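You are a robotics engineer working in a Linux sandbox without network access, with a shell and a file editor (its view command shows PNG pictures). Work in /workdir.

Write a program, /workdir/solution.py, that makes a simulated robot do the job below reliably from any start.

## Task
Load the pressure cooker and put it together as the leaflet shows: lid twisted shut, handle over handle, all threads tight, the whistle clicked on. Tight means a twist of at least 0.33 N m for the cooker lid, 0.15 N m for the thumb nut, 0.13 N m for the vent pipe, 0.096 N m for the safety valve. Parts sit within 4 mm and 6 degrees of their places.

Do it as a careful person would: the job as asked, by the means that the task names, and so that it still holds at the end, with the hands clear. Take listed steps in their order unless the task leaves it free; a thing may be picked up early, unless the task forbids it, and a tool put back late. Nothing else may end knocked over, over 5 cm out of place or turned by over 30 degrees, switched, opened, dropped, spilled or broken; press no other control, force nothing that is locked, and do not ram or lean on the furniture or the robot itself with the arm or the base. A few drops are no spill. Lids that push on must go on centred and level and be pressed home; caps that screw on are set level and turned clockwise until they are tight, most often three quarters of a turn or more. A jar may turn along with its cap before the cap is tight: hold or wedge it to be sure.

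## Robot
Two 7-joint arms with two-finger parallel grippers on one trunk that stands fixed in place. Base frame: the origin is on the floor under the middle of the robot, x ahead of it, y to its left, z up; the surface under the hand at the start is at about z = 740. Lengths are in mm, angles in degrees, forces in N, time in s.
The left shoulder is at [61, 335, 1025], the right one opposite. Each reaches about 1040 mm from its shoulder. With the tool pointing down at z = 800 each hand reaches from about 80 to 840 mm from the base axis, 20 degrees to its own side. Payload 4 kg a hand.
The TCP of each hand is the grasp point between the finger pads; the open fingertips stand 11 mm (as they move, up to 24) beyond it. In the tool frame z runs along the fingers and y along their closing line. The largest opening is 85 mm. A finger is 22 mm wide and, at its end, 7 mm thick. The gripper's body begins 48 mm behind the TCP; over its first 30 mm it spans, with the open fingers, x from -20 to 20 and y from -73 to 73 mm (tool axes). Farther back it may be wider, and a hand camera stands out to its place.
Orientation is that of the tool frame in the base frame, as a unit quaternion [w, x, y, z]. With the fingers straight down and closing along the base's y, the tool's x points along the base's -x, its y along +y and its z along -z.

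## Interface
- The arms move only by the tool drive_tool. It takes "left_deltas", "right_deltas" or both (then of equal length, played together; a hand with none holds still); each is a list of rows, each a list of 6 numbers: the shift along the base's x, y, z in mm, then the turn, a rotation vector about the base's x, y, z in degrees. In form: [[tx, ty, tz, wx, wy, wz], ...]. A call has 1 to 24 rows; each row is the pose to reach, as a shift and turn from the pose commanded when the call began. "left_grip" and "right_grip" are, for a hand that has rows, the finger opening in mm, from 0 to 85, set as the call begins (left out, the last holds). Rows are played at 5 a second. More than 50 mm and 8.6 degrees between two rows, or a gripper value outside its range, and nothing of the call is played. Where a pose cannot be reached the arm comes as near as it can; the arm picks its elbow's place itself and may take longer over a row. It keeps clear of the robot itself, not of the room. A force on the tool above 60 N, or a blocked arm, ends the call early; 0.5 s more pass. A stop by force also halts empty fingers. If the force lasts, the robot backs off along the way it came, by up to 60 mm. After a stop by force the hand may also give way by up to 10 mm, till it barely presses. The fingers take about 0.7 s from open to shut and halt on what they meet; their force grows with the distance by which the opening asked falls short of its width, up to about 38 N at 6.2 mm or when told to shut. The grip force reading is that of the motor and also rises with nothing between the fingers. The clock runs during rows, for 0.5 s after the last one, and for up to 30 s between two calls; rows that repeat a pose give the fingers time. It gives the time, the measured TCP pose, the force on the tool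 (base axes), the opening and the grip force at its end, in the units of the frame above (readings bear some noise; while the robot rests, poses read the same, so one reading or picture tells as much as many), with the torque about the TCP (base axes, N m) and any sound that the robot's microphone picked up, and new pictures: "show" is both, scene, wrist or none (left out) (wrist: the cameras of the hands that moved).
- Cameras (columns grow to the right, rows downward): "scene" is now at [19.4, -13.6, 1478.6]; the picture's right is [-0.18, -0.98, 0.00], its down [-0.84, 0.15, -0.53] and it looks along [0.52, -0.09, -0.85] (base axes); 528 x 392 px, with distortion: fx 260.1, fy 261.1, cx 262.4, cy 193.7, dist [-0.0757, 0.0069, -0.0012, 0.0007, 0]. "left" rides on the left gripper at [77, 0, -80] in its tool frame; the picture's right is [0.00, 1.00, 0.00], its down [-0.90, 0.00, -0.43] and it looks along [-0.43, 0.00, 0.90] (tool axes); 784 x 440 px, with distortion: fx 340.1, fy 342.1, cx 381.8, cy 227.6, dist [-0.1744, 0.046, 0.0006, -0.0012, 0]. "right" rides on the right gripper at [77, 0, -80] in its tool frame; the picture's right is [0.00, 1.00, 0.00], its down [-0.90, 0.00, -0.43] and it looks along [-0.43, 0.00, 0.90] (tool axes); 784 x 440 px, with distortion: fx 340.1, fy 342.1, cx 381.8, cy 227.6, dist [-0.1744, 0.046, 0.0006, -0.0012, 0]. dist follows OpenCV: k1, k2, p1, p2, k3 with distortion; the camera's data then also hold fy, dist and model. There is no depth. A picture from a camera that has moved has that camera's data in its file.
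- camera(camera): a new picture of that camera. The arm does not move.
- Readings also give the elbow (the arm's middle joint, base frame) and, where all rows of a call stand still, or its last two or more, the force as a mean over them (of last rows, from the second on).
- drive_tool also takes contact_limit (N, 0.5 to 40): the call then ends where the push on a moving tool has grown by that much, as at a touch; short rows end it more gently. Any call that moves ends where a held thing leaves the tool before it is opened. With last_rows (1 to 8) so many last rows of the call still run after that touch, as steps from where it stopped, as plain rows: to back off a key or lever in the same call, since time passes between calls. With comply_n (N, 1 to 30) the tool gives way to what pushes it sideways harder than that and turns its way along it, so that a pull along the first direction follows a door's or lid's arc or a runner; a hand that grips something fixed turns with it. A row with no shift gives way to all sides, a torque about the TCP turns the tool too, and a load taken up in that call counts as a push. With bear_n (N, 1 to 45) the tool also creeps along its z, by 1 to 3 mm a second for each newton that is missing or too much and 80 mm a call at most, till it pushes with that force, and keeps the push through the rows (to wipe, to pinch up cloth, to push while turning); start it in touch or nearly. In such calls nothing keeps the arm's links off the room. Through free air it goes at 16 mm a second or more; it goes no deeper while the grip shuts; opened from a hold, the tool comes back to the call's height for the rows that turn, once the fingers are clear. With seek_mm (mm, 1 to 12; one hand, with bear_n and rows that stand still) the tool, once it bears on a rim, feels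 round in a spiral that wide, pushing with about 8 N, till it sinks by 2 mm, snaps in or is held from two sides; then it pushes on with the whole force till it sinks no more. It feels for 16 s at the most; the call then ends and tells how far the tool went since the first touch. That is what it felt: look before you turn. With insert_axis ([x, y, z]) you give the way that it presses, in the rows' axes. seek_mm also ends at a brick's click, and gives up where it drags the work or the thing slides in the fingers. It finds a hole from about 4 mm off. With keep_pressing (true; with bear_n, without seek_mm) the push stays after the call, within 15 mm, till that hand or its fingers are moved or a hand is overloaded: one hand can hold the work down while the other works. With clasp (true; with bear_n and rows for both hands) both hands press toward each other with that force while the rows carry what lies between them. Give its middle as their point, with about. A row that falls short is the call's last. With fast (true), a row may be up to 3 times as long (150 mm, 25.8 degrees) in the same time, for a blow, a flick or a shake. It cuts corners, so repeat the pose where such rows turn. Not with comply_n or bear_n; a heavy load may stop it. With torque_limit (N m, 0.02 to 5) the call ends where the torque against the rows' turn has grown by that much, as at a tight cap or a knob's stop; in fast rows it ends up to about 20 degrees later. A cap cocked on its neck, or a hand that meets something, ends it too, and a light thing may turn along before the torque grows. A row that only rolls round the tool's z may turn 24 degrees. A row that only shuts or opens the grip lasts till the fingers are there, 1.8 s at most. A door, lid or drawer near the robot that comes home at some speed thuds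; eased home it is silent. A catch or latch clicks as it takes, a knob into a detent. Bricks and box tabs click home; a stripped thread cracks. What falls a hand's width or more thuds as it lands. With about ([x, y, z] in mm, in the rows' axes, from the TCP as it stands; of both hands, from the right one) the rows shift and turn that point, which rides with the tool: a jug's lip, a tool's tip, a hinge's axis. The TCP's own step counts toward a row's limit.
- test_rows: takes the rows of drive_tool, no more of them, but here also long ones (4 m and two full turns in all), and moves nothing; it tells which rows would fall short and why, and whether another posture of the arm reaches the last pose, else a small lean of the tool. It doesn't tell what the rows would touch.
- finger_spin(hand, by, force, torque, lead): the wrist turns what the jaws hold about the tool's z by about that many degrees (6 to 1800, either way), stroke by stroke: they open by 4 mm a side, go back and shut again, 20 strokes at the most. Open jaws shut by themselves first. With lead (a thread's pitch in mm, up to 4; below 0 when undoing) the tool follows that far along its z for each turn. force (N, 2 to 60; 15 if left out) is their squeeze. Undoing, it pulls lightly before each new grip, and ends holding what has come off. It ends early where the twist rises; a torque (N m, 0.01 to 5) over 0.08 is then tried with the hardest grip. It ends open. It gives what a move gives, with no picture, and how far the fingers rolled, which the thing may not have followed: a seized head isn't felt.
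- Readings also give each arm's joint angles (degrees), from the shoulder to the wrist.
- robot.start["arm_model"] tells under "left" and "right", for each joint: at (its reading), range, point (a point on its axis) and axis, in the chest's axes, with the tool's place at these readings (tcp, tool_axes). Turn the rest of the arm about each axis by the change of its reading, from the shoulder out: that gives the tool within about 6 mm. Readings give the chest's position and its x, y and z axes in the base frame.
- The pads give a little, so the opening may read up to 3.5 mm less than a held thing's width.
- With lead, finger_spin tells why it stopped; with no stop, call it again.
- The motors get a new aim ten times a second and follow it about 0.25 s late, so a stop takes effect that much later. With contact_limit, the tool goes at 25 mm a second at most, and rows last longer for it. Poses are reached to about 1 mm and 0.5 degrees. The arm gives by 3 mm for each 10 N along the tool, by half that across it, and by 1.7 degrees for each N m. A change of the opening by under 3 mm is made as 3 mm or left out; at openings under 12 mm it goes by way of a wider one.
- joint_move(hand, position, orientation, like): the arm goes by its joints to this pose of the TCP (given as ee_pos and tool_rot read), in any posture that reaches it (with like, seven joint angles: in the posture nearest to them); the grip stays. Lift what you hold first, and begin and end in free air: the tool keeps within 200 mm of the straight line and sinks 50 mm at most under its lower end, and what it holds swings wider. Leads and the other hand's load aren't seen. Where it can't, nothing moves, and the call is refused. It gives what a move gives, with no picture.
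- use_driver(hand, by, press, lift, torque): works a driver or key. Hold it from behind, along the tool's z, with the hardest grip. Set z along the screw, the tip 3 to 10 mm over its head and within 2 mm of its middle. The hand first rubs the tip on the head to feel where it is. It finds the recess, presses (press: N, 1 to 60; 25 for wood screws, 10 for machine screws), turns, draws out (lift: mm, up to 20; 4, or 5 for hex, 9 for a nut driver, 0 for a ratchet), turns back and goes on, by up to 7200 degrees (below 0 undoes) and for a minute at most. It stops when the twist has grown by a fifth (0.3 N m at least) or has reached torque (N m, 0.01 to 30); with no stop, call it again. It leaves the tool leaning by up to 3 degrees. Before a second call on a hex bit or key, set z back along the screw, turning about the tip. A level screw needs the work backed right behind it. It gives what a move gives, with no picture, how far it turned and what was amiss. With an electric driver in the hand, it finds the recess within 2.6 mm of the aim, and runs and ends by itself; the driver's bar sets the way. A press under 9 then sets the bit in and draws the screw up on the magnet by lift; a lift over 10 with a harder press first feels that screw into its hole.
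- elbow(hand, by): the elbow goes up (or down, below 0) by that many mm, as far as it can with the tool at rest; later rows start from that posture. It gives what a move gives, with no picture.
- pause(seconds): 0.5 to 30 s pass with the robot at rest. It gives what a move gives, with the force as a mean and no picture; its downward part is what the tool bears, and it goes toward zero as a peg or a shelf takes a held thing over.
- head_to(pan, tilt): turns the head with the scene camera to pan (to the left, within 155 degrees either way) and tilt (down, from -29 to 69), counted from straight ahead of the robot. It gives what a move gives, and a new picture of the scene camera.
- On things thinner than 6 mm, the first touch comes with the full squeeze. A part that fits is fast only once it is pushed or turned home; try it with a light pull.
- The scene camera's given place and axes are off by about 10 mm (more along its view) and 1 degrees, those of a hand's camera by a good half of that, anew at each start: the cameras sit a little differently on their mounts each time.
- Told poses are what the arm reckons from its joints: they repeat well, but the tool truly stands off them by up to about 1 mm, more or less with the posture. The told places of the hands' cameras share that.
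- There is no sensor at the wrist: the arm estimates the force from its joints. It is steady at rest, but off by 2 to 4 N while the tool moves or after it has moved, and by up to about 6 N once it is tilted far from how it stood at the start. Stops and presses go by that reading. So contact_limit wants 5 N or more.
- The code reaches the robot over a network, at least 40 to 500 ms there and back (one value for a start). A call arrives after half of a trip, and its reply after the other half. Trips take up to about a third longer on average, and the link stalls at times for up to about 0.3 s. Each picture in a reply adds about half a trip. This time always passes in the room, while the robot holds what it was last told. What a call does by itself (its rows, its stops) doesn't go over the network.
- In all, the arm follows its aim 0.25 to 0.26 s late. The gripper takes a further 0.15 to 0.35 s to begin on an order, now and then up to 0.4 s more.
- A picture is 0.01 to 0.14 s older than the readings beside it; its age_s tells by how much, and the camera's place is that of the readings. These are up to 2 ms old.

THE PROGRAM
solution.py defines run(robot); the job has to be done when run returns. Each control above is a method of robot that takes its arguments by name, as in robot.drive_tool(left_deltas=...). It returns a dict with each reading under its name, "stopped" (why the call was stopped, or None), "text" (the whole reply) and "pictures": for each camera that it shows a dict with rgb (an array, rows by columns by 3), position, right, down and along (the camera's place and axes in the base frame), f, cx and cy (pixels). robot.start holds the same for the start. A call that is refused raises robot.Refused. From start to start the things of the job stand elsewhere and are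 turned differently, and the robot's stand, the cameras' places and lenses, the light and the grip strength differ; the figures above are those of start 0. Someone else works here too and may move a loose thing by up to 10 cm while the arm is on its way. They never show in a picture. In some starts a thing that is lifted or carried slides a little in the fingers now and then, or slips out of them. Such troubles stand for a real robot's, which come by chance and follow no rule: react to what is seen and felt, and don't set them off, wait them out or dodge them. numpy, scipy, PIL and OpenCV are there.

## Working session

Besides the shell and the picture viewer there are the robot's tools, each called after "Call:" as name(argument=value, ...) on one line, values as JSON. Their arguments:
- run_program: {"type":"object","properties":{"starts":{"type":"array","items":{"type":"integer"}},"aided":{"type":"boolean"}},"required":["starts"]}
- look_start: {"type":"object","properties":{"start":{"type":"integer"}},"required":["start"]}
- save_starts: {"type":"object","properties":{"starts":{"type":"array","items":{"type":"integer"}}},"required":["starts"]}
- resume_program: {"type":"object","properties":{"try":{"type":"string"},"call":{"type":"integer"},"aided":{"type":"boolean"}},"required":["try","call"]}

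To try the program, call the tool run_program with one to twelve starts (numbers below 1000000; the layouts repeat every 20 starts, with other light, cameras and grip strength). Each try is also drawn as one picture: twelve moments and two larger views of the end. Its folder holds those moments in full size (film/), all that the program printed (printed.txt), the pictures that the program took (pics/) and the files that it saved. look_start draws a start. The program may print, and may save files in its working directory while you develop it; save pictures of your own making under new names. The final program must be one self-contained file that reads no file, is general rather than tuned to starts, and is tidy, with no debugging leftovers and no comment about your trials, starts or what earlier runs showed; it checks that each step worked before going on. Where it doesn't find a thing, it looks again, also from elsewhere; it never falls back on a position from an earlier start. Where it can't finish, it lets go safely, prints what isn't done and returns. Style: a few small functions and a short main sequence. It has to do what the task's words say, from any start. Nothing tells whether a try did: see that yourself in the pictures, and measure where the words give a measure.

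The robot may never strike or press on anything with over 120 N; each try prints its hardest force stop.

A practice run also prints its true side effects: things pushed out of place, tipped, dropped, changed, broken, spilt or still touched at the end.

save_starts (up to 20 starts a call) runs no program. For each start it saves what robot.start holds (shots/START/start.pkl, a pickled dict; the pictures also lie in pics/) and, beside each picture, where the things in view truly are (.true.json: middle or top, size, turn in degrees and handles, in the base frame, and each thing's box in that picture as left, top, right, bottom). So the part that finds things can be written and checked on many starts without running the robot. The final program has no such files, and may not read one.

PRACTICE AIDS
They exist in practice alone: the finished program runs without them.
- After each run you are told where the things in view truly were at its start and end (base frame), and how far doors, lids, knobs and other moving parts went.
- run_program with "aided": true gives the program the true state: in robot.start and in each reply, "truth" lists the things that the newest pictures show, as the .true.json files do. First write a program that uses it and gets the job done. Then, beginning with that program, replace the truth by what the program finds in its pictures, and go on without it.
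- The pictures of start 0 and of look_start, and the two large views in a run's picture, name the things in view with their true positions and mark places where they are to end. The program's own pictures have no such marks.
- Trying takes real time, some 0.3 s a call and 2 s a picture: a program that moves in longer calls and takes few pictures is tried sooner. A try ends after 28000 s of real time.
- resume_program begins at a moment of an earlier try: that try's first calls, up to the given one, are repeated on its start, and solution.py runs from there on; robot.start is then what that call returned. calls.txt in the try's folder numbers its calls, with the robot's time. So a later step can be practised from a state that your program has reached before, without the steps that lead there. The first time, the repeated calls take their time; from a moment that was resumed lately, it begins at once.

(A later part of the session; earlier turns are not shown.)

```bash
cd /workdir/dev && cat p7_job.py
```

```text
# ---------------------------------------------------------------- the steps

def track(views, pot):
    T, met = refine(views, pot.shape, pot.pose, (5, 5, .02, .02, .02, 1), reaches=(10, 5, 3, 2))
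    if met < .4:
        raise Trouble('the pot is not where it was')
    pot.pose = T


def carry(arm, seat, facing=None):
    """The hand's pose that has the held part at seat; a round part is turned so that the hand has this yaw."""
    return (seat if facing is None else level(seat, facing=facing + yaw(arm.held))) @ inv(arm.held)


def align(arm, place, *shifts):
    """Looks at the pot from each shift of the hand's pose place(), fixing both it and the held part."""
    views = []
    for shift in shifts:
        goal = place()
        views.append(arm.look(arm.within_reach(pose(*level(goal)[:3, :3] @ shift) @ goal)))
        track(views, arm.pot)


def inspect(arm, part, seat):
    """Checks that the part sits at seat on the pot, and gives where it does."""
    pot, spread = arm.pot, (5, 5, 5, *part.shape.sway, 5) if 20 < part.shape.size < 88 else FLAT
    for aside in (0, -.6, .6):
        view = close_look(arm, pot, aside)
        track([view], pot)
        best, score = view.search(part.shape, pot.pose @ seat, 6)
        T, met = max((refine([view], part.shape, start, spread) for start in (best, pot.pose @ seat)), key=lambda fit: fit[1])
        found, seen = inv(pot.pose) @ T, met > .4 and (score > .45 or part.shape.size > 20)
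        if seen and apart(found, seat) < 4 and abs((found - seat)[2, 3]) < 5 and norm(lean(found)) < 6:
            return found
    part.pose = T if seen else None
    raise Trouble(f'the {part.name} does not sit right')


def load(arm, pan, height, tilt, creep):
    """Lowers a pan into the pot, leaning the hand so that its body clears the wall; let go, the pan creeps a little."""
    def seat():
        return level(pot.pose @ pot.stack, TABLE + height, facing) @ pose(y=-creep)

    def leaning(angle):
        return seat() @ pose(0, 51) @ pose(rx=-angle) @ pose(0, -51)

    pot, facing = arm.pot, arm.easy_yaw(arm.pot.pose)
    align(arm, lambda: carry(arm, level(seat(), 880), facing), (40, 30, 30), (0, 0, 0))
    hand = inv(arm.held @ pose(rz=-yaw(arm.held)))
    arm.go(level(seat(), 900 - hand[2, 3]) @ hand, step=20, contact_limit=8)
    arm.go(pose(z=8) @ leaning(tilt) @ hand, step=10, swing=3, contact_limit=8)
    arm.settle(pose(z=8) @ leaning(tilt) @ hand)
    arm.lower(11, force=5)
    arm.part = None
    arm.move(pose(*3 * (tilt > 5) * seat()[:3, 1]) @ arm.aim, rest=2, grip=13)
    if pan.shape is DAL:
        for k in (.33, .67, 1):
            rim = apply(leaning(tilt * (1 - k)), [0, -55.5, 42])
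            arm.move(pose(*rim, rz=facing) @ pose(rx=-tilt - k * 12) @ pose(0, 6, 16), step=4, swing=2, contact_limit=8)
    arm.move(arm.aim @ pose(z=30), step=15)
    arm.move(level(seat(), 960), step=30)
    pot.stack = pose(*.7 * inspect(arm, pan, pose(z=height))[:2, 3])


def lay(arm, part, height):
    """Lays the cover or the gasket down level."""
    def place(z=880):
        return carry(arm, level(pot.pose @ offset, z), facing)

    pot, facing = arm.pot, arm.easy_yaw(arm.pot.pose)
    offset = pot.stack if part.shape is COVER else np.eye(4)
    align(arm, place, (35, 30 + arm.held[1, 3] / 2, 35))
    arm.look(place())
    arm.settle(place(TABLE + height + 10))
    arm.lower(14, force=5)
    arm.grip(part.width + 10)
    arm.rise(80)
    if part.shape is GASKET:
        pot.shape = SEALED_POT
    inspect(arm, part, pose(z=height))


def set_lid(arm, lid):
    """Sets the lid on, turned back from the pot's handle so that its lugs pass the flange."""
    pot, seat = arm.pot, pose(z=.8, rz=LID_OPEN) @ LID_SEAT
    view = arm.look(pose(z=25) @ carry(arm, pot.pose @ seat))
    T, met = refine([view], HANDLE_END, pot.pose, (5, 5, .02, .02, .02, .02))
    log('  handle check', (T - pot.pose)[:3, 3], met)
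    if met < .4 or apart(T, pot.pose) > 4:
        raise Trouble('the pot is not where it was')
    arm.settle(pose(z=17) @ carry(arm, pot.pose @ seat))
    arm.lower(22, step=2.5)
    if (arm.pose @ arm.held - pot.pose @ seat)[2, 3] > 3:
        raise Trouble('the lid does not go down')
    arm.grip(lid.opening)
    arm.rise(50)
    pot.pose, pot.shape = pot.pose @ pose(rz=LID_OPEN), SHUT_POT


def pot_heading(arm):
    """Finds the lid, and gives the heading of the pot's own handle under it."""
    views = [locate(arm, arm.pot), close_look(arm, arm.pot, .6)]
    T = arm.pot.pose @ pose(rz=best_turn(views, HANDLE_END, arm.pot.pose, range(-55, 21)))
    T, met = refine(views, HANDLE_END, T, (.02, .02, .02, .02, .02, 3))
    log('  heading met', met)
    return yaw(T)


def take_lid(arm, grip):
    goal = arm.pot.pose @ LID_SEAT @ grip
    arm.travel(pose(z=40) @ goal, grip=43)
    arm.go(goal, step=5, contact_limit=8)
    arm.grip(0)


def turn_lid(arm, angle):
    """Turns the lid clockwise by its bracket, bearing down on it."""
    pot, grip = arm.pot, pose(79, 0, 44, rz=180)
    take_lid(arm, grip)
    arm.drive([pot.pose @ pose(rz=-a) @ LID_SEAT @ grip for a in np.r_[0, 0, np.linspace(0, angle, 16)]], bear_n=22)
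    pot.pose = level(arm.pose @ inv(grip), TABLE)
    log('  torque', arm.torque[2] + np.cross((arm.pose - pot.pose)[:3, 3], arm.force)[2] / 1000)
    arm.grip(43)
    arm.rise(60)


def reseat_lid(arm, lid):
    take_lid(arm, pose(z=1) @ lid.grips[0])
    arm.rise(12)
    arm.lower(17)
    arm.grip(43)
    arm.rise(50)


def shut_lid(arm, lid):
    """Twists until the pot turns along; pressed onto the table, it takes well over the lid's tight twist to do so.

    A lid that runs past the pot's handle has caught late: it is turned back and seated anew.
    """
    after = pot_heading(arm)
    for _ in range(5):
        before = after
        turn_lid(arm, max(0, wrap(yaw(arm.pot.pose) - before)) + 6)
        after = pot_heading(arm)
        offset = wrap(yaw(arm.pot.pose) - after)
        log('shut', before, after, yaw(arm.pot.pose), [(t['name'], t['yaw']) for t in arm.robot.truth if 'cooker' in t['name']])
        if offset < -3.5:
            turn_lid(arm, offset - LID_OPEN)
            reseat_lid(arm, lid)
            after = pot_heading(arm)
        elif offset < 4 and wrap(before - after) > 2.5:
            return
    raise Failure('the lid is not shut tight')


MISSES = [(0, 0), *((s * x, s * y) for x, y in ((.9, 0), (.5, .8), (-.5, .8), (1.8, 0), (1.4, .9), (-1.4, .9), (0, 1.7), (2.6, 0))
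                    for s in (1, -1))]


def slip_on(arm, seat, top, depth):
    """Lowers the held part onto a stud whose top stands so high over seat, and feels round until it sinks by depth.

    The camera cannot tell whether a small part has slid up or down in the fingers, so that is felt on the stud first.
    """
    def place():
        return carry(arm, pot.pose @ seat, None if arm.part.shape is HANDLE else yaw(pot.pose) + side_on(arm, pot.pose))

    def touch(x, y):
        arm.settle(pose(z=top + 4.5) @ place() @ pose(x, y))
        arm.lower(top + 7.5, step=1.5)
        log('  slip', (x, y), 'gap %.1f' % (arm.pose - place())[2, 3], arm.force, (inv(place()) @ arm.pose)[:3, 3])
        return (arm.pose - place())[2, 3]

    pot, slid = arm.pot, 0
    if arm.part.shape is HANDLE:
        align(arm, place, (apply(inv(place()) @ pot.pose, [70, 0, 0])[0] + 35, 55, 70))
        arm.look(pose(z=top + 6) @ place())
    else:
        align(arm, place, (0, 0, top + 30), (0, 0, top + 5))
        slid = touch(0, 3) - top
        arm.rise(3)
    if abs(slid) > 1.3:
        arm.held, slid = pose(z=-slid) @ arm.held, 0
        arm.look()
    for miss in MISSES:
        if touch(*miss) < top + slid - depth:
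            return
        arm.rise(3)
    raise Trouble(f'the {arm.part.name} does not go onto its stud')


def mount_handle(arm, handle):
    """Sets the handle on its studs; if it lies too aslant in the hand for that, it is first laid flat at the free place."""
    def strain(place):
        hand = place @ inv(arm.held)
        return abs(wrap(yaw(hand) - arm.easy_yaw(hand))) + 20 * max(0, arm.overreach(hand) + 5)

    if norm(lean(arm.held)) > 2.5 and arm.overreach(pose(z=28) @ carry(arm, arm.pot.pose @ HANDLE_SEAT)) > -3:
        put_down(arm, min((level(arm.free, TRAY, a) @ pose(-12) for a in range(0, 360, 20)), key=strain))
        fetch(arm, handle)
    slip_on(arm, HANDLE_SEAT, 23, 18)
    arm.grip(42)
    arm.rise(50)
    arm.pot.shape = HANDLED_POT
    inspect(arm, handle, HANDLE_SEAT)


def drop_washer(arm, washer, seat):
    slip_on(arm, seat, 13.3, 3)
    arm.grip(33)
    arm.rise(40)
    inspect(arm, washer, seat)


def screw(arm, part, seat, torque):
    """Runs the part down its thread with a light grip, then tightens it with a hard one; if it binds early, it is undone."""
    def spin(by, force, torque):
        reply = arm.read(arm.robot.finger_spin(hand=arm.name, by=by, force=force, torque=torque, lead=float(1.25 * np.sign(by))))
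        log('  spin', by, force, torque, reply['fingers rolled'], (reply['stopped'] or '')[-30:], fmt(arm.pose), arm.joints[[2, 6]])
        if 'nothing' in (reply['stopped'] or ''):
            raise Trouble(f'the {part.name} has come off')
        turns.append(float(reply['fingers rolled']) / 360)
        return 'torque' in (reply['stopped'] or '')

    top, depth, thread = (10.3, 2.1, 4.7) if part.shape is NUT else (10.2, 3.5, 2.2)
    slip_on(arm, seat, top, depth)
    arm.part, turns = None, []
    tight = any(spin(1800, 10, .06) and any(spin(12, 60, torque) for _ in range(3)) for _ in range(8))
    log('  screwed', tight, 'turns %.1f' % sum(turns))
    if not tight or sum(turns) < thread:
        for _ in range(4):
            spin(-1800, 30, 1)
            if arm.width < part.width + 3:
                arm.part = part
                raise Trouble(f'the {part.name} did not run down its thread')
        raise Failure(f'the {part.name} is stuck on its thread')
    arm.grip(38)
    arm.park()


def press(arm, force):
    """Pushes down step by step until a snap is heard or the force is reached."""
    for _ in range(force // 2):
        if 'snap' not in arm.heard and arm.force[2] < force:
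            arm.move(pose(z=-2) @ arm.aim)
            log('  press', fmt(arm.pose), arm.force)


def click_on(arm, whistle):
    """Pushes the whistle on; if that takes more than the grip bears, it is pressed home under the shut fingertips."""
    seat = LID_SEAT @ pose(z=57.3)
    arm.heard = ''
    slip_on(arm, seat, 17.8, 8)
    press(arm, 16)
    arm.grip(38)
    arm.rise(40)
    if 'snap' not in arm.heard:
        arm.grip(0)
        arm.lower(40)
        press(arm, 48)
        arm.rise(40)
    inspect(arm, whistle, seat)
    if 'snap' not in arm.heard:
        raise Failure('the whistle has not clicked')


def withdraw(arm):
    """Backs off, and puts back what the hand still holds."""
    arm.rise(40)
    if arm.part:
        put_down(arm, arm.part.pose)


def fit(arm, part, step, *details):
    """Picks the part and does its step. After trouble it tries anew, if need be with the other arm."""
    for attempt in range(8):
        try:
            arm.other.park()
            if attempt:
                withdraw(arm)
                arm.park()
            if attempt or step is set_lid:
                locate(arm, arm.pot)
            fetch(arm, part)
            step(arm, part, *details)
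            arm.things.remove(part)
            return
        except Trouble as trouble:
            print(trouble)
            part.looks = [part.upright, *FALLEN[part.upright]] if part.upright in FALLEN else []
            arm = arm.other if isinstance(trouble, Elsewhere) else arm
    raise Failure(f'the {part.name} could not be put in place')


CALIBRATION = (-100, 320, 0, 0), (-90, 210, .35, -15), (-30, 200, -.3, 10), (30, 300, 0, -20), (90, 210, .3, 0), (100, 320, -.4, 10)


def get_bearings(arm):
    """Finds the pot with the head's camera and calibrates the hand's camera on it."""
    for tilt in (55, 48, 62):
        view = View(arm.robot.head_to(pan=0, tilt=tilt)['pictures']['scene'], np.eye(4))
        T = view.search(POT, pose(500, 0, TABLE), 300)[0]
        top = T @ pose(z=125)
        views = [arm.look(arm.vantage(top, distance, arm.easy_yaw(top) + arm.side * turn, aside, pitch), grip=85)
                 for turn, distance, aside, pitch in CALIBRATION]
        mount, T, met = calibrate(views, T)
        if met > .65:
            arm.mount, arm.tint, arm.pot.pose = mount, steel_tint(views, T), level(T, TABLE)
            return
        arm.park()
    raise Trouble('the pot is not to be seen')


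def bring_near(left, right):
    """Drags the empty pot by its rim until each hand can reach its places over the lid."""
    pot = left.pot
    for _ in range(4):
        goal = pot.pose
        for arm, place in 2 * ((left, pose(116, -12, 225)), (right, pose(z=255))):
            goal = arm.within_reach(goal @ place) @ inv(place)
        if apart(goal, pot.pose) < 8:
            return
        way = heading((inv(pot.pose) @ goal)[:3, 3])
        pot.grips = [pose(rz=way) @ pose(81, 0, 141.5, rz=a) for a in (-90, 90)]
        try:
            pick(left, pot)
            left.move(pose(*(goal - pot.pose)[:2, 3]) @ left.aim, step=6)
            pot.pose = level(left.pose @ left.held, TABLE)
        except Trouble as trouble:
            print(trouble)
        left.grip(pot.opening)
        left.rise(50)
        locate(left, pot)
    raise Trouble('the pot is out of reach')


def run(robot):
    pot = Part('pot', POT, 30, 12, [], TABLE)
    pot.stack = np.eye(4)
    trivet = Part('trivet', TRIVET, 20, 3.6, around(90, -53.5, 30, 45))
    dal = Part('dal pan', DAL, 20, 4.3, around(15, -53.5, 54))
    rice = Part('rice pan', RICE, 20, 4.3, around(15, -53.5, 54))
    cover = Part('cover', COVER, 40, 21.6, around(15, 0, 36))
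    gasket = Part('gasket', GASKET, 24, 8.8, around(90, -82.6, 24, 45), 752)
    lid = Part('lid', LID, 44, 29, [pose(z=52, rz=225)])
    handle = Part('handle', HANDLE, 45, 28.1, [pose(12, 0, 25.5, rz=a) for a in (0, 180)], 752)
    nuts = [Part('thumb nut', NUT, 38, 24, around(15, 0, 26.3)) for _ in range(2)]
    washers = [Part('washer', WASHER, 38, 24.8, around(180, 0, 19, 90), 752) for _ in range(2)]
    valve = Part('safety valve', VALVE, 36, 21, around(60, 0, 26.3))
    vent = Part('vent pipe', VENT, 36, 21, around(60, 0, 26.3))
    whistle = Part('whistle', WHISTLE, 38, 26, around(15, 0, 31))
    lefts, rights = [cover, lid, *washers, *nuts, valve, handle], [dal, gasket, rice, trivet, whistle, vent]
    things = lefts + rights
    left, right = Arm(robot, 'left', pot, things), Arm(robot, 'right', pot, things)
    left.other, right.other = right, left
    try:
        left.park()
        right.park()
        get_bearings(left)
        find_tray(left, lefts)
        bring_near(left, right)
        left.park()
        get_bearings(right)
        find_tray(right, rights)
        fit(right, trivet, load, 4, 21, 2.2)
        fit(right, dal, load, 16, 13, 1.2)
        fit(right, rice, load, 54, 2, 0)
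        fit(left, cover, lay, 92)
        fit(right, gasket, lay, 125)
        fit(left, lid, set_lid)
        shut_lid(left, lid)
        left.free, right.free = level(lid.pose, TRAY, 110), level(trivet.pose, TRAY, -110)
        fit(left, handle, mount_handle)
        fit(left, nuts[0], screw, LID_SEAT @ pose(54, 0, 43), .22)
        fit(left, nuts[1], screw, LID_SEAT @ pose(104, 0, 43), .22)
        fit(left, washers[0], drop_washer, LID_SEAT @ pose(0, 0, 39))
        fit(left, washers[1], drop_washer, LID_SEAT @ pose(*BOSS, 28.5))
        fit(left, valve, screw, LID_SEAT @ pose(*BOSS, 31.5), .14)
        fit(right, vent, screw, LID_SEAT @ pose(0, 0, 42), .19)
        fit(right, whistle, click_on)
    except (Failure, robot.Refused) as failure:
        print(f'Stopped, as {failure}. Not done:', ', '.join(thing.name for thing in things))
    for arm in left, right:
        for leave in withdraw, Arm.park:
            with suppress(Failure, robot.Refused):
                leave(arm)
```

Call:
run_program(starts=[104,118,120,141,142,143,146,148,151,153,156,159], aided=true)

```text
start 104: the program ran to its end; ended at 1365 s after 462 calls; force stops 0; side effects: none; picture: runs/043_start104/film.png
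truly, at the start (base frame, mm): pressure cooker middle [499.0, 81.0, 805.0], turned -102.0 degrees; ring trivet middle [386.0, -177.0, 752.0], turned -91.0 degrees; dal pan middle [546.0, -207.0, 765.0], turned -91.0 degrees; rice pan middle [390.0, -336.0, 765.0], turned -91.0 degrees; pan cover middle [393.0, 290.0, 757.0], turned -90.0 degrees; gasket middle [546.0, -207.0, 755.0], turned -91.0 degrees; lid handle middle [546.0, 252.0, 758.0], turned -90.0 degrees; fibre washer middle [361.0, 493.0, 753.0], turned -90.0 degrees; fibre washer middle [361.0, 441.0, 753.0], turned -90.0 degrees; cooker lid middle [546.0, 405.0, 770.0], turned 180.0 degrees; thumb nut middle [414.0, 490.0, 750.0], turned -90.0 degrees; thumb nut middle [414.0, 438.0, 750.0], turned -90.0 degrees; vent pipe middle [594.0, -366.0, 760.0], turned -91.0 degrees; safety valve middle [341.0, 379.0, 752.0], turned 144.0 degrees; whistle weight middle [519.0, -364.0, 761.0], turned -91.0 degrees; cooker lid tray middle [486.0, 372.0, 746.0], turned -90.0 degrees
truly, at the end (base frame, mm): pressure cooker middle [502.0, 79.0, 805.0], turned -108.0 degrees; lid handle middle [562.0, 61.0, 894.0], turned -107.0 degrees; fibre washer middle [429.0, 140.0, 887.0], turned 73.0 degrees; fibre washer middle [451.0, 95.0, 897.0], turned 72.0 degrees; cooker lid middle [468.0, 90.0, 883.0], turned -107.0 degrees; thumb nut middle [550.0, 64.0, 907.0], turned 90.0 degrees; thumb nut middle [503.0, 79.0, 907.0], turned 138.0 degrees; safety valve middle [429.0, 139.0, 898.0], turned -8.0 degrees; whistle weight middle [451.0, 95.0, 931.0], turned -18.0 degrees; cooker lid tray middle [486.0, 372.0, 746.0], turned -90.0 degrees; cooker pans tray middle [481.0, -259.0, 746.0], turned -91.0 degrees

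start 118: the program ran to its end; ended at 1465 s after 475 calls; force stops 0; side effects: none; picture: runs/043_start118/film.png
truly, at the start (base frame, mm): pressure cooker middle [524.0, -8.0, 805.0], turned -77.0 degrees; ring trivet middle [431.0, -227.0, 752.0], turned -91.0 degrees; dal pan middle [591.0, -257.0, 765.0], turned -91.0 degrees; rice pan middle [435.0, -385.0, 765.0], turned -91.0 degrees; pan cover middle [471.0, 238.0, 757.0], turned -82.0 degrees; gasket middle [591.0, -257.0, 755.0], turned -91.0 degrees; lid handle middle [653.0, 176.0, 746.0], turned -83.0 degrees; fibre washer middle [411.0, 434.0, 753.0], turned -82.0 degrees; fibre washer middle [418.0, 383.0, 753.0], turned -82.0 degrees; cooker lid middle [607.0, 372.0, 770.0], turned -172.0 degrees; thumb nut middle [464.0, 439.0, 750.0], turned -82.0 degrees; thumb nut middle [471.0, 387.0, 750.0], turned -82.0 degrees; vent pipe middle [639.0, -416.0, 760.0], turned -91.0 degrees; safety valve middle [377.0, 310.0, 748.0], turned 70.0 degrees; whistle weight middle [564.0, -415.0, 761.0], turned -91.0 degrees; cooker pans tray middle [526.0, -309.0, 746.0], turned -91.0 degrees
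truly, at the end (base frame, mm): pressure cooker middle [526.0, -10.0, 805.0], turned -81.0 degrees; lid handle middle [588.0, 1.0, 894.0], turned -80.0 degrees; fibre washer middle [473.0, -17.0, 897.0], turned 112.0 degrees; fibre washer middle [434.0, 12.0, 887.0], turned 111.0 degrees; cooker lid middle [491.0, -15.0, 883.0], turned -81.0 degrees; thumb nut middle [527.0, -9.0, 907.0], turned 116.0 degrees; thumb nut middle [576.0, -1.0, 907.0], turned -167.0 degrees; safety valve middle [434.0, 13.0, 898.0], turned -43.0 degrees; whistle weight middle [473.0, -18.0, 931.0], turned 31.0 degrees; cooker pans tray middle [526.0, -309.0, 746.0], turned -91.0 degrees; cooker lid tray middle [552.0, 332.0, 746.0], turned -82.0 degrees
the handle lay against the tray's rim

start 120: the program ran to its end; ended at 1511 s after 456 calls; force stops 0; side effects: none; picture: runs/043_start120/film.png
truly, at the start (base frame, mm): pressure cooker middle [465.0, -88.0, 805.0], turned -88.0 degrees; ring trivet middle [353.0, -303.0, 752.0], turned -91.0 degrees; dal pan middle [512.0, -334.0, 765.0], turned -91.0 degrees; rice pan middle [355.0, -461.0, 765.0], turned -91.0 degrees; pan cover middle [354.0, 150.0, 757.0], turned -86.0 degrees; gasket middle [512.0, -334.0, 755.0], turned -91.0 degrees; lid handle middle [618.0, 110.0, 757.0], turned 104.0 degrees; fibre washer middle [309.0, 351.0, 753.0], turned -86.0 degrees; fibre washer middle [312.0, 299.0, 753.0], turned -86.0 degrees; cooker lid middle [499.0, 274.0, 770.0], turned -176.0 degrees; thumb nut middle [362.0, 351.0, 750.0], turned -86.0 degrees; thumb nut middle [365.0, 299.0, 750.0], turned -86.0 degrees; vent pipe middle [559.0, -494.0, 760.0], turned -91.0 degrees; safety valve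 middle [331.0, 246.0, 752.0], turned -86.0 degrees; whistle weight middle [484.0, -492.0, 761.0], turned -91.0 degrees; cooker pans tray middle [447.0, -386.0, 746.0], turned -91.0 degrees
truly, at the end (base frame, mm): pressure cooker middle [467.0, -91.0, 805.0], turned -94.0 degrees; lid handle middle [529.0, -95.0, 894.0], turned -94.0 degrees; fibre washer middle [381.0, -49.0, 887.0], turned 92.0 degrees; fibre washer middle [413.0, -87.0, 897.0], turned -87.0 degrees; cooker lid middle [431.0, -88.0, 883.0], turned -93.0 degrees; thumb nut middle [517.0, -93.0, 907.0], turned -123.0 degrees; thumb nut middle [467.0, -90.0, 907.0], turned 174.0 degrees; safety valve middle [381.0, -49.0, 898.0], turned -175.0 degrees; whistle weight middle [413.0, -87.0, 931.0], turned 18.0 degrees; cooker pans tray middle [447.0, -386.0, 746.0], turned -91.0 degrees; cooker lid tray middle [441.0, 238.0, 746.0], turned -86.0 degrees
the vent pipe slipped from the fingers

start 141: the program ran to its end; ended at 1296 s after 452 calls; force stops 0; side effects: none; picture: runs/043_start141/film.png
truly, at the start (base frame, mm): pressure cooker middle [592.0, -19.0, 805.0], turned -91.0 degrees; ring trivet middle [488.0, -202.0, 752.0], turned -91.0 degrees; dal pan middle [648.0, -231.0, 765.0], turned -91.0 degrees; rice pan middle [492.0, -360.0, 765.0], turned -91.0 degrees; pan cover middle [489.0, 234.0, 757.0], turned -93.0 degrees; gasket middle [648.0, -231.0, 755.0], turned -91.0 degrees; lid handle middle [640.0, 189.0, 758.0], turned -93.0 degrees; fibre washer middle [466.0, 438.0, 753.0], turned -93.0 degrees; fibre washer middle [464.0, 386.0, 753.0], turned -93.0 degrees; cooker lid middle [647.0, 341.0, 770.0], turned 177.0 degrees; thumb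 nut middle [519.0, 433.0, 750.0], turned -93.0 degrees; thumb nut middle [517.0, 381.0, 750.0], turned -93.0 degrees; vent pipe middle [697.0, -390.0, 760.0], turned -91.0 degrees; safety valve middle [476.0, 331.0, 752.0], turned -93.0 degrees; whistle weight middle [622.0, -389.0, 761.0], turned -91.0 degrees; cooker pans tray middle [583.0, -283.0, 746.0], turned -91.0 degrees
truly, at the end (base frame, mm): pressure cooker middle [575.0, -12.0, 805.0], turned -98.0 degrees; lid handle middle [637.0, -20.0, 894.0], turned -97.0 degrees; fibre washer middle [493.0, 35.0, 887.0], turned 79.0 degrees; fibre washer middle [522.0, -5.0, 897.0], turned 59.0 degrees; cooker lid middle [540.0, -7.0, 883.0], turned -97.0 degrees; thumb nut middle [625.0, -18.0, 907.0], turned 98.0 degrees; thumb nut middle [576.0, -12.0, 907.0], turned 163.0 degrees; vent pipe middle [522.0, -5.0, 915.0], turned -6.0 degrees; safety valve middle [493.0, 35.0, 898.0], turned -179.0 degrees; whistle weight middle [522.0, -5.0, 931.0], turned -9.0 degrees; cooker lid tray middle [586.0, 311.0, 746.0], turned -93.0 degrees; cooker pans tray middle [583.0, -283.0, 746.0], turned -91.0 degrees

start 142: the program ran to its end; ended at 1302 s after 529 calls; force stops 0; side effects: none; picture: runs/043_start142/film.png
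truly, at the start (base frame, mm): pressure cooker middle [484.0, 18.0, 805.0], turned -75.0 degrees; ring trivet middle [348.0, -214.0, 752.0], turned -94.0 degrees; dal pan middle [506.0, -252.0, 765.0], turned -94.0 degrees; rice pan middle [343.0, -372.0, 765.0], turned -94.0 degrees; pan cover middle [367.0, 251.0, 757.0], turned -85.0 degrees; gasket middle [506.0, -252.0, 755.0], turned -94.0 degrees; lid handle middle [603.0, 207.0, 758.0], turned 88.0 degrees; fibre washer middle [317.0, 450.0, 753.0], turned -85.0 degrees; fibre washer middle [321.0, 398.0, 753.0], turned -85.0 degrees; cooker lid middle [509.0, 378.0, 770.0], turned -175.0 degrees; thumb nut middle [370.0, 452.0, 750.0], turned -85.0 degrees; thumb nut middle [374.0, 400.0, 750.0], turned -85.0 degrees; vent pipe middle [546.0, -413.0, 760.0], turned -94.0 degrees; safety valve middle [312.0, 356.0, 752.0], turned 21.0 degrees; whistle weight middle [471.0, -408.0, 761.0], turned -94.0 degrees; cooker pans tray middle [438.0, -300.0, 746.0], turned -94.0 degrees
truly, at the end (base frame, mm): pressure cooker middle [488.0, 14.0, 805.0], turned -82.0 degrees; lid handle middle [549.0, 25.0, 894.0], turned -81.0 degrees; fibre washer middle [435.0, 6.0, 897.0], turned 78.0 degrees; fibre washer middle [272.0, 380.0, 741.0], turned -95.0 degrees; cooker lid middle [453.0, 10.0, 883.0], turned -81.0 degrees; thumb nut middle [538.0, 24.0, 907.0], turned 67.0 degrees; thumb nut middle [488.0, 16.0, 907.0], turned 169.0 degrees; vent pipe middle [546.0, -413.0, 760.0], turned -94.0 degrees; safety valve middle [358.0, 379.0, 754.0], turned 153.0 degrees; whistle weight middle [471.0, -407.0, 761.0], turned -94.0 degrees; cooker lid tray middle [446.0, 338.0, 746.0], turned -89.0 degrees; cooker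 pans tray middle [438.0, -300.0, 746.0], turned -94.0 degrees
the thumb nut slipped from the fingers
the washer was not gripped
the fingers met something at the washer
the fingers met something at the washer
the fingers met something at the washer
the washer slipped from the fingers
the left arm did not get where it was sent
the left arm did not get where it was sent
the left arm did not get where it was sent
the left arm did not get where it was sent
the left arm did not get where it was sent
the left arm did not get where it was sent
the left arm did not get where it was sent
the left arm did not get where it was sent
Stopped, as the washer could not be put in place. Not done: washer, safety valve, whistle, vent pipe

start 143: the program ran to its end; ended at 1373 s after 466 calls; force stops 0; side effects: none; picture: runs/043_start143/film.png
truly, at the start (base frame, mm): pressure cooker middle [610.0, -54.0, 805.0], turned -90.0 degrees; ring trivet middle [500.0, -310.0, 752.0], turned -92.0 degrees; dal pan middle [659.0, -342.0, 765.0], turned -92.0 degrees; rice pan middle [502.0, -468.0, 765.0], turned -92.0 degrees; pan cover middle [491.0, 147.0, 757.0], turned -89.0 degrees; gasket middle [659.0, -342.0, 755.0], turned -92.0 degrees; lid handle middle [644.0, 110.0, 758.0], turned -89.0 degrees; fibre washer middle [457.0, 350.0, 753.0], turned -89.0 degrees; fibre washer middle [457.0, 298.0, 753.0], turned -89.0 degrees; cooker lid middle [643.0, 263.0, 770.0], turned -179.0 degrees; thumb nut middle [510.0, 347.0, 750.0], turned -89.0 degrees; thumb nut middle [510.0, 295.0, 750.0], turned -89.0 degrees; vent pipe middle [706.0, -501.0, 760.0], turned -92.0 degrees; safety valve middle [438.0, 226.0, 752.0], turned 94.0 degrees; whistle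 weight middle [631.0, -499.0, 761.0], turned -92.0 degrees; cooker lid tray middle [583.0, 230.0, 746.0], turned -89.0 degrees
truly, at the end (base frame, mm): pressure cooker middle [567.0, -26.0, 805.0], turned -96.0 degrees; lid handle middle [630.0, -30.0, 894.0], turned -95.0 degrees; fibre washer middle [514.0, -21.0, 897.0], turned 86.0 degrees; fibre washer middle [482.0, 19.0, 887.0], turned -94.0 degrees; cooker lid middle [532.0, -22.0, 883.0], turned -95.0 degrees; thumb nut middle [617.0, -30.0, 907.0], turned 100.0 degrees; thumb nut middle [568.0, -25.0, 907.0], turned 162.0 degrees; safety valve middle [483.0, 18.0, 898.0], turned -56.0 degrees; whistle weight middle [514.0, -21.0, 931.0], turned 17.0 degrees; cooker pans tray middle [594.0, -393.0, 746.0], turned -92.0 degrees; cooker lid tray middle [583.0, 230.0, 746.0], turned -89.0 degrees

start 146: the program ran to its end; ended at 1327 s after 432 calls; force stops 0; side effects: none; picture: runs/043_start146/film.png
truly, at the start (base frame, mm): pressure cooker middle [506.0, 74.0, 805.0], turned -97.0 degrees; ring trivet middle [402.0, -131.0, 752.0], turned -91.0 degrees; dal pan middle [561.0, -161.0, 765.0], turned -91.0 degrees; rice pan middle [405.0, -289.0, 765.0], turned -91.0 degrees; pan cover middle [396.0, 353.0, 757.0], turned -96.0 degrees; gasket middle [561.0, -161.0, 755.0], turned -91.0 degrees; lid handle middle [545.0, 300.0, 758.0], turned -96.0 degrees; fibre washer middle [384.0, 558.0, 753.0], turned -96.0 degrees; fibre washer middle [379.0, 506.0, 753.0], turned -96.0 degrees; cooker lid middle [560.0, 452.0, 770.0], turned 174.0 degrees; thumb nut middle [437.0, 550.0, 750.0], turned -96.0 degrees; thumb nut middle [432.0, 498.0, 750.0], turned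 -96.0 degrees; vent pipe middle [609.0, -320.0, 760.0], turned -91.0 degrees; safety valve middle [425.0, 436.0, 752.0], turned 25.0 degrees; whistle weight middle [534.0, -318.0, 761.0], turned -91.0 degrees; cooker pans tray middle [496.0, -212.0, 746.0], turned -91.0 degrees
truly, at the end (base frame, mm): pressure cooker middle [509.0, 70.0, 805.0], turned -104.0 degrees; lid handle middle [569.0, 56.0, 894.0], turned -104.0 degrees; fibre washer middle [457.0, 84.0, 897.0], turned 68.0 degrees; fibre washer middle [432.0, 126.0, 887.0], turned 69.0 degrees; cooker lid middle [474.0, 79.0, 883.0], turned -103.0 degrees; thumb nut middle [558.0, 60.0, 907.0], turned 94.0 degrees; thumb nut middle [509.0, 71.0, 907.0], turned 129.0 degrees; safety valve middle [432.0, 126.0, 898.0], turned -65.0 degrees; whistle weight middle [456.0, 84.0, 931.0], turned -16.0 degrees; cooker lid tray middle [497.0, 426.0, 746.0], turned -96.0 degrees; cooker pans tray middle [496.0, -212.0, 746.0], turned -91.0 degrees

start 148: the program ran to its end; ended at 1391 s after 459 calls; force stops 0; side effects: none; picture: runs/043_start148/film.png
truly, at the start (base frame, mm): pressure cooker middle [583.0, 6.0, 805.0], turned -105.0 degrees; ring trivet middle [437.0, -223.0, 752.0], turned -91.0 degrees; dal pan middle [596.0, -254.0, 765.0], turned -91.0 degrees; rice pan middle [440.0, -381.0, 765.0], turned -91.0 degrees; pan cover middle [434.0, 238.0, 757.0], turned -90.0 degrees; gasket middle [596.0, -254.0, 755.0], turned -91.0 degrees; lid handle middle [587.0, 199.0, 758.0], turned -90.0 degrees; fibre washer middle [403.0, 442.0, 753.0], turned -90.0 degrees; fibre washer middle [403.0, 390.0, 753.0], turned -90.0 degrees; cooker lid middle [588.0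, 352.0, 770.0], turned 180.0 degrees; thumb nut middle [456.0, 438.0, 750.0], turned -90.0 degrees; thumb nut middle [456.0, 386.0, 750.0], turned -90.0 degrees; vent pipe middle [644.0, -413.0, 760.0], turned -91.0 degrees; safety valve middle [455.0, 323.0, 752.0], turned 178.0 degrees; whistle weight middle [569.0, -411.0, 761.0], turned -91.0 degrees; cooker lid tray middle [527.0, 320.0, 746.0], turned -90.0 degrees
truly, at the end (base frame, mm): pressure cooker middle [586.0, 3.0, 805.0], turned -111.0 degrees; lid handle middle [645.0, -18.0, 894.0], turned -111.0 degrees; fibre washer middle [517.0, 68.0, 887.0], turned 68.0 degrees; fibre washer middle [536.0, 23.0, 897.0], turned 70.0 degrees; cooker lid middle [553.0, 16.0, 883.0], turned -110.0 degrees; thumb nut middle [633.0, -14.0, 907.0], turned 149.0 degrees; thumb nut middle [587.0, 3.0, 907.0], turned 150.0 degrees; safety valve middle [517.0, 68.0, 898.0], turned 49.0 degrees; whistle weight middle [536.0, 22.0, 931.0], turned 2.0 degrees; cooker lid tray middle [527.0, 320.0, 746.0], turned -90.0 degrees; cooker pans tray middle [531.0, -305.0, 746.0], turned -91.0 degrees
the thumb nut was not gripped

start 151: the program ran to its end; ended at 1320 s after 451 calls; force stops 0; side effects: none; picture: runs/043_start151/film.png
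truly, at the start (base frame, mm): pressure cooker middle [588.0, -120.0, 805.0], turned -93.0 degrees; ring trivet middle [448.0, -358.0, 752.0], turned -87.0 degrees; dal pan middle [609.0, -378.0, 765.0], turned -87.0 degrees; rice pan middle [461.0, -516.0, 765.0], turned -87.0 degrees; pan cover middle [453.0, 165.0, 757.0], turned -88.0 degrees; gasket middle [609.0, -378.0, 755.0], turned -87.0 degrees; lid handle middle [671.0, 105.0, 758.0], turned -92.0 degrees; fibre washer middle [415.0, 367.0, 753.0], turned -88.0 degrees; fibre washer middle [417.0, 315.0, 753.0], turned -88.0 degrees; cooker lid middle [603.0, 284.0, 770.0], turned -178.0 degrees; thumb nut middle [468.0, 366.0, 750.0], turned -88.0 degrees; thumb nut middle [470.0, 314.0, 750.0], turned -88.0 degrees; vent pipe middle [667.0, -534.0, 760.0], turned -87.0 degrees; safety valve middle [466.0, 255.0, 752.0], turned 135.0 degrees; whistle weight middle [592.0, -537.0, 761.0], turned -87.0 degrees; cooker pans tray middle [548.0, -434.0, 746.0], turned -87.0 degrees
truly, at the end (base frame, mm): pressure cooker middle [529.0, -75.0, 805.0], turned -99.0 degrees; lid handle middle [591.0, -84.0, 894.0], turned -99.0 degrees; fibre washer middle [476.0, -66.0, 897.0], turned 84.0 degrees; fibre washer middle [447.0, -26.0, 887.0], turned -97.0 degrees; cooker lid middle [494.0, -70.0, 883.0], turned -99.0 degrees; thumb nut middle [579.0, -83.0, 907.0], turned 97.0 degrees; thumb nut middle [529.0, -75.0, 907.0], turned 161.0 degrees; vent pipe middle [476.0, -67.0, 915.0], turned -7.0 degrees; safety valve middle [448.0, -26.0, 898.0], turned 62.0 degrees; whistle weight middle [476.0, -67.0, 931.0], turned 11.0 degrees; cooker pans tray middle [548.0, -434.0, 746.0], turned -87.0 degrees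; cooker lid tray middle [544.0, 250.0, 746.0], turned -88.0 degrees

start 153: the program ran to its end; ended at 1355 s after 455 calls; force stops 0; side effects: none; picture: runs/043_start153/film.png
truly, at the start (base frame, mm): pressure cooker middle [523.0, 11.0, 805.0], turned -100.0 degrees; ring trivet middle [437.0, -203.0, 752.0], turned -86.0 degrees; dal pan middle [598.0, -220.0, 765.0], turned -86.0 degrees; rice pan middle [453.0, -361.0, 765.0], turned -86.0 degrees; pan cover middle [440.0, 298.0, 757.0], turned -88.0 degrees; gasket middle [598.0, -220.0, 755.0], turned -86.0 degrees; lid handle middle [594.0, 265.0, 758.0], turned -88.0 degrees; fibre washer middle [402.0, 500.0, 753.0], turned -88.0 degrees; fibre washer middle [404.0, 448.0, 753.0], turned -88.0 degrees; cooker lid middle [590.0, 417.0, 770.0], turned -178.0 degrees; thumb nut middle [455.0, 499.0, 750.0], turned -88.0 degrees; thumb nut middle [457.0, 447.0, 750.0], turned -88.0 degrees; vent pipe middle [660.0, -374.0, 760.0], turned -86.0 degrees; safety valve middle [431.0, 387.0, 752.0], turned -71.0 degrees; whistle weight middle [585.0, -379.0, 761.0], turned -86.0 degrees; cooker pans tray middle [538.0, -277.0, 746.0], turned -86.0 degrees
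truly, at the end (base frame, mm): pressure cooker middle [524.0, 9.0, 805.0], turned -105.0 degrees; lid handle middle [585.0, -6.0, 894.0], turned -105.0 degrees; fibre washer middle [471.0, 22.0, 897.0], turned 78.0 degrees; fibre washer middle [447.0, 65.0, 887.0], turned 78.0 degrees; cooker lid middle [489.0, 18.0, 883.0], turned -104.0 degrees; thumb nut middle [573.0, -3.0, 907.0], turned 92.0 degrees; thumb nut middle [524.0, 9.0, 907.0], turned 135.0 degrees; safety valve middle [447.0, 65.0, 898.0], turned 174.0 degrees; whistle weight middle [472.0, 22.0, 931.0], turned -10.0 degrees; cooker lid tray middle [530.0, 383.0, 746.0], turned -88.0 degrees; cooker pans tray middle [538.0, -277.0, 746.0], turned -86.0 degrees
the vent pipe is not where it was

start 156: the program ran to its end; ended at 1478 s after 528 calls; force stops 0; side effects: none; picture: runs/043_start156/film.png
truly, at the start (base frame, mm): pressure cooker middle [556.0, 4.0, 805.0], turned -104.0 degrees; ring trivet middle [452.0, -214.0, 752.0], turned -90.0 degrees; dal pan middle [612.0, -241.0, 765.0], turned -90.0 degrees; rice pan middle [458.0, -372.0, 765.0], turned -90.0 degrees; pan cover middle [467.0, 245.0, 757.0], turned -84.0 degrees; gasket middle [612.0, -241.0, 755.0], turned -90.0 degrees; lid handle middle [703.0, 222.0, 758.0], turned 105.0 degrees; fibre washer middle [413.0, 443.0, 753.0], turned -84.0 degrees; fibre washer middle [419.0, 391.0, 753.0], turned -84.0 degrees; cooker lid middle [607.0, 375.0, 770.0], turned -174.0 degrees; thumb nut middle [466.0, 446.0, 750.0], turned -84.0 degrees; thumb nut middle [472.0, 394.0, 750.0], turned -84.0 degrees; vent pipe middle [663.0, -399.0, 760.0], turned -90.0 degrees; safety valve middle [440.0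, 339.0, 752.0], turned -84.0 degrees; whistle weight middle [588.0, -399.0, 761.0], turned -90.0 degrees; cooker pans tray middle [548.0, -294.0, 746.0], turned -90.0 degrees
truly, at the end (base frame, mm): pressure cooker middle [558.0, 1.0, 805.0], turned -110.0 degrees; lid handle middle [616.0, -18.0, 894.0], turned -108.0 degrees; fibre washer middle [487.0, 65.0, 887.0], turned 81.0 degrees; fibre washer middle [507.0, 19.0, 897.0], turned 99.0 degrees; cooker lid middle [524.0, 13.0, 883.0], turned -109.0 degrees; thumb nut middle [606.0, -14.0, 907.0], turned 15.0 degrees; thumb nut middle [558.0, 2.0, 907.0], turned 141.0 degrees; safety valve middle [486.0, 64.0, 898.0], turned 170.0 degrees; whistle weight middle [507.0, 19.0, 931.0], turned -19.0 degrees; cooker lid tray middle [551.0, 337.0, 746.0], turned -84.0 degrees; cooker pans tray middle [548.0, -294.0, 746.0], turned -90.0 degrees
the cover slipped from the fingers
the handle slipped from the fingers
the thumb nut slipped from the fingers

start 159: the program ran to its end; ended at 1336 s after 491 calls; force stops 0; side effects: none; picture: runs/043_start159/film.png
truly, at the start (base frame, mm): pressure cooker middle [485.0, -16.0, 805.0], turned -76.0 degrees; ring trivet middle [350.0, -264.0, 752.0], turned -82.0 degrees; dal pan middle [513.0, -268.0, 765.0], turned -82.0 degrees; rice pan middle [379.0, -420.0, 765.0], turned -82.0 degrees; pan cover middle [332.0, 239.0, 757.0], turned -90.0 degrees; gasket middle [513.0, -268.0, 755.0], turned -82.0 degrees; lid handle middle [545.0, 188.0, 758.0], turned 102.0 degrees; fibre washer middle [300.0, 442.0, 753.0], turned -90.0 degrees; fibre washer middle [300.0, 390.0, 753.0], turned -90.0 degrees; cooker lid middle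 [485.0, 353.0, 770.0], turned 180.0 degrees; thumb nut middle [353.0, 439.0, 750.0], turned -90.0 degrees; thumb nut middle [353.0, 387.0, 750.0], turned -90.0 degrees; vent pipe middle [586.0, -417.0, 760.0], turned -82.0 degrees; safety valve middle [316.0, 326.0, 752.0], turned -90.0 degrees; whistle weight middle [512.0, -428.0, 761.0], turned -82.0 degrees; cooker pans tray middle [457.0, -330.0, 746.0], turned -82.0 degrees
truly, at the end (base frame, mm): pressure cooker middle [488.0, -19.0, 805.0], turned -81.0 degrees; lid handle middle [549.0, -9.0, 894.0], turned -82.0 degrees; fibre washer middle [435.0, -27.0, 897.0], turned 98.0 degrees; fibre washer middle [396.0, 3.0, 887.0], turned 99.0 degrees; cooker lid middle [453.0, -24.0, 883.0], turned -81.0 degrees; thumb nut middle [538.0, -10.0, 907.0], turned 114.0 degrees; thumb nut middle [488.0, -18.0, 907.0], turned 159.0 degrees; safety valve middle [396.0, 3.0, 898.0], turned -162.0 degrees; whistle weight middle [435.0, -27.0, 931.0], turned 32.0 degrees; cooker lid tray middle [425.0, 321.0, 746.0], turned -90.0 degrees; cooker pans tray middle [457.0, -330.0, 746.0], turned -82.0 degrees
the cover does not sit right
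```

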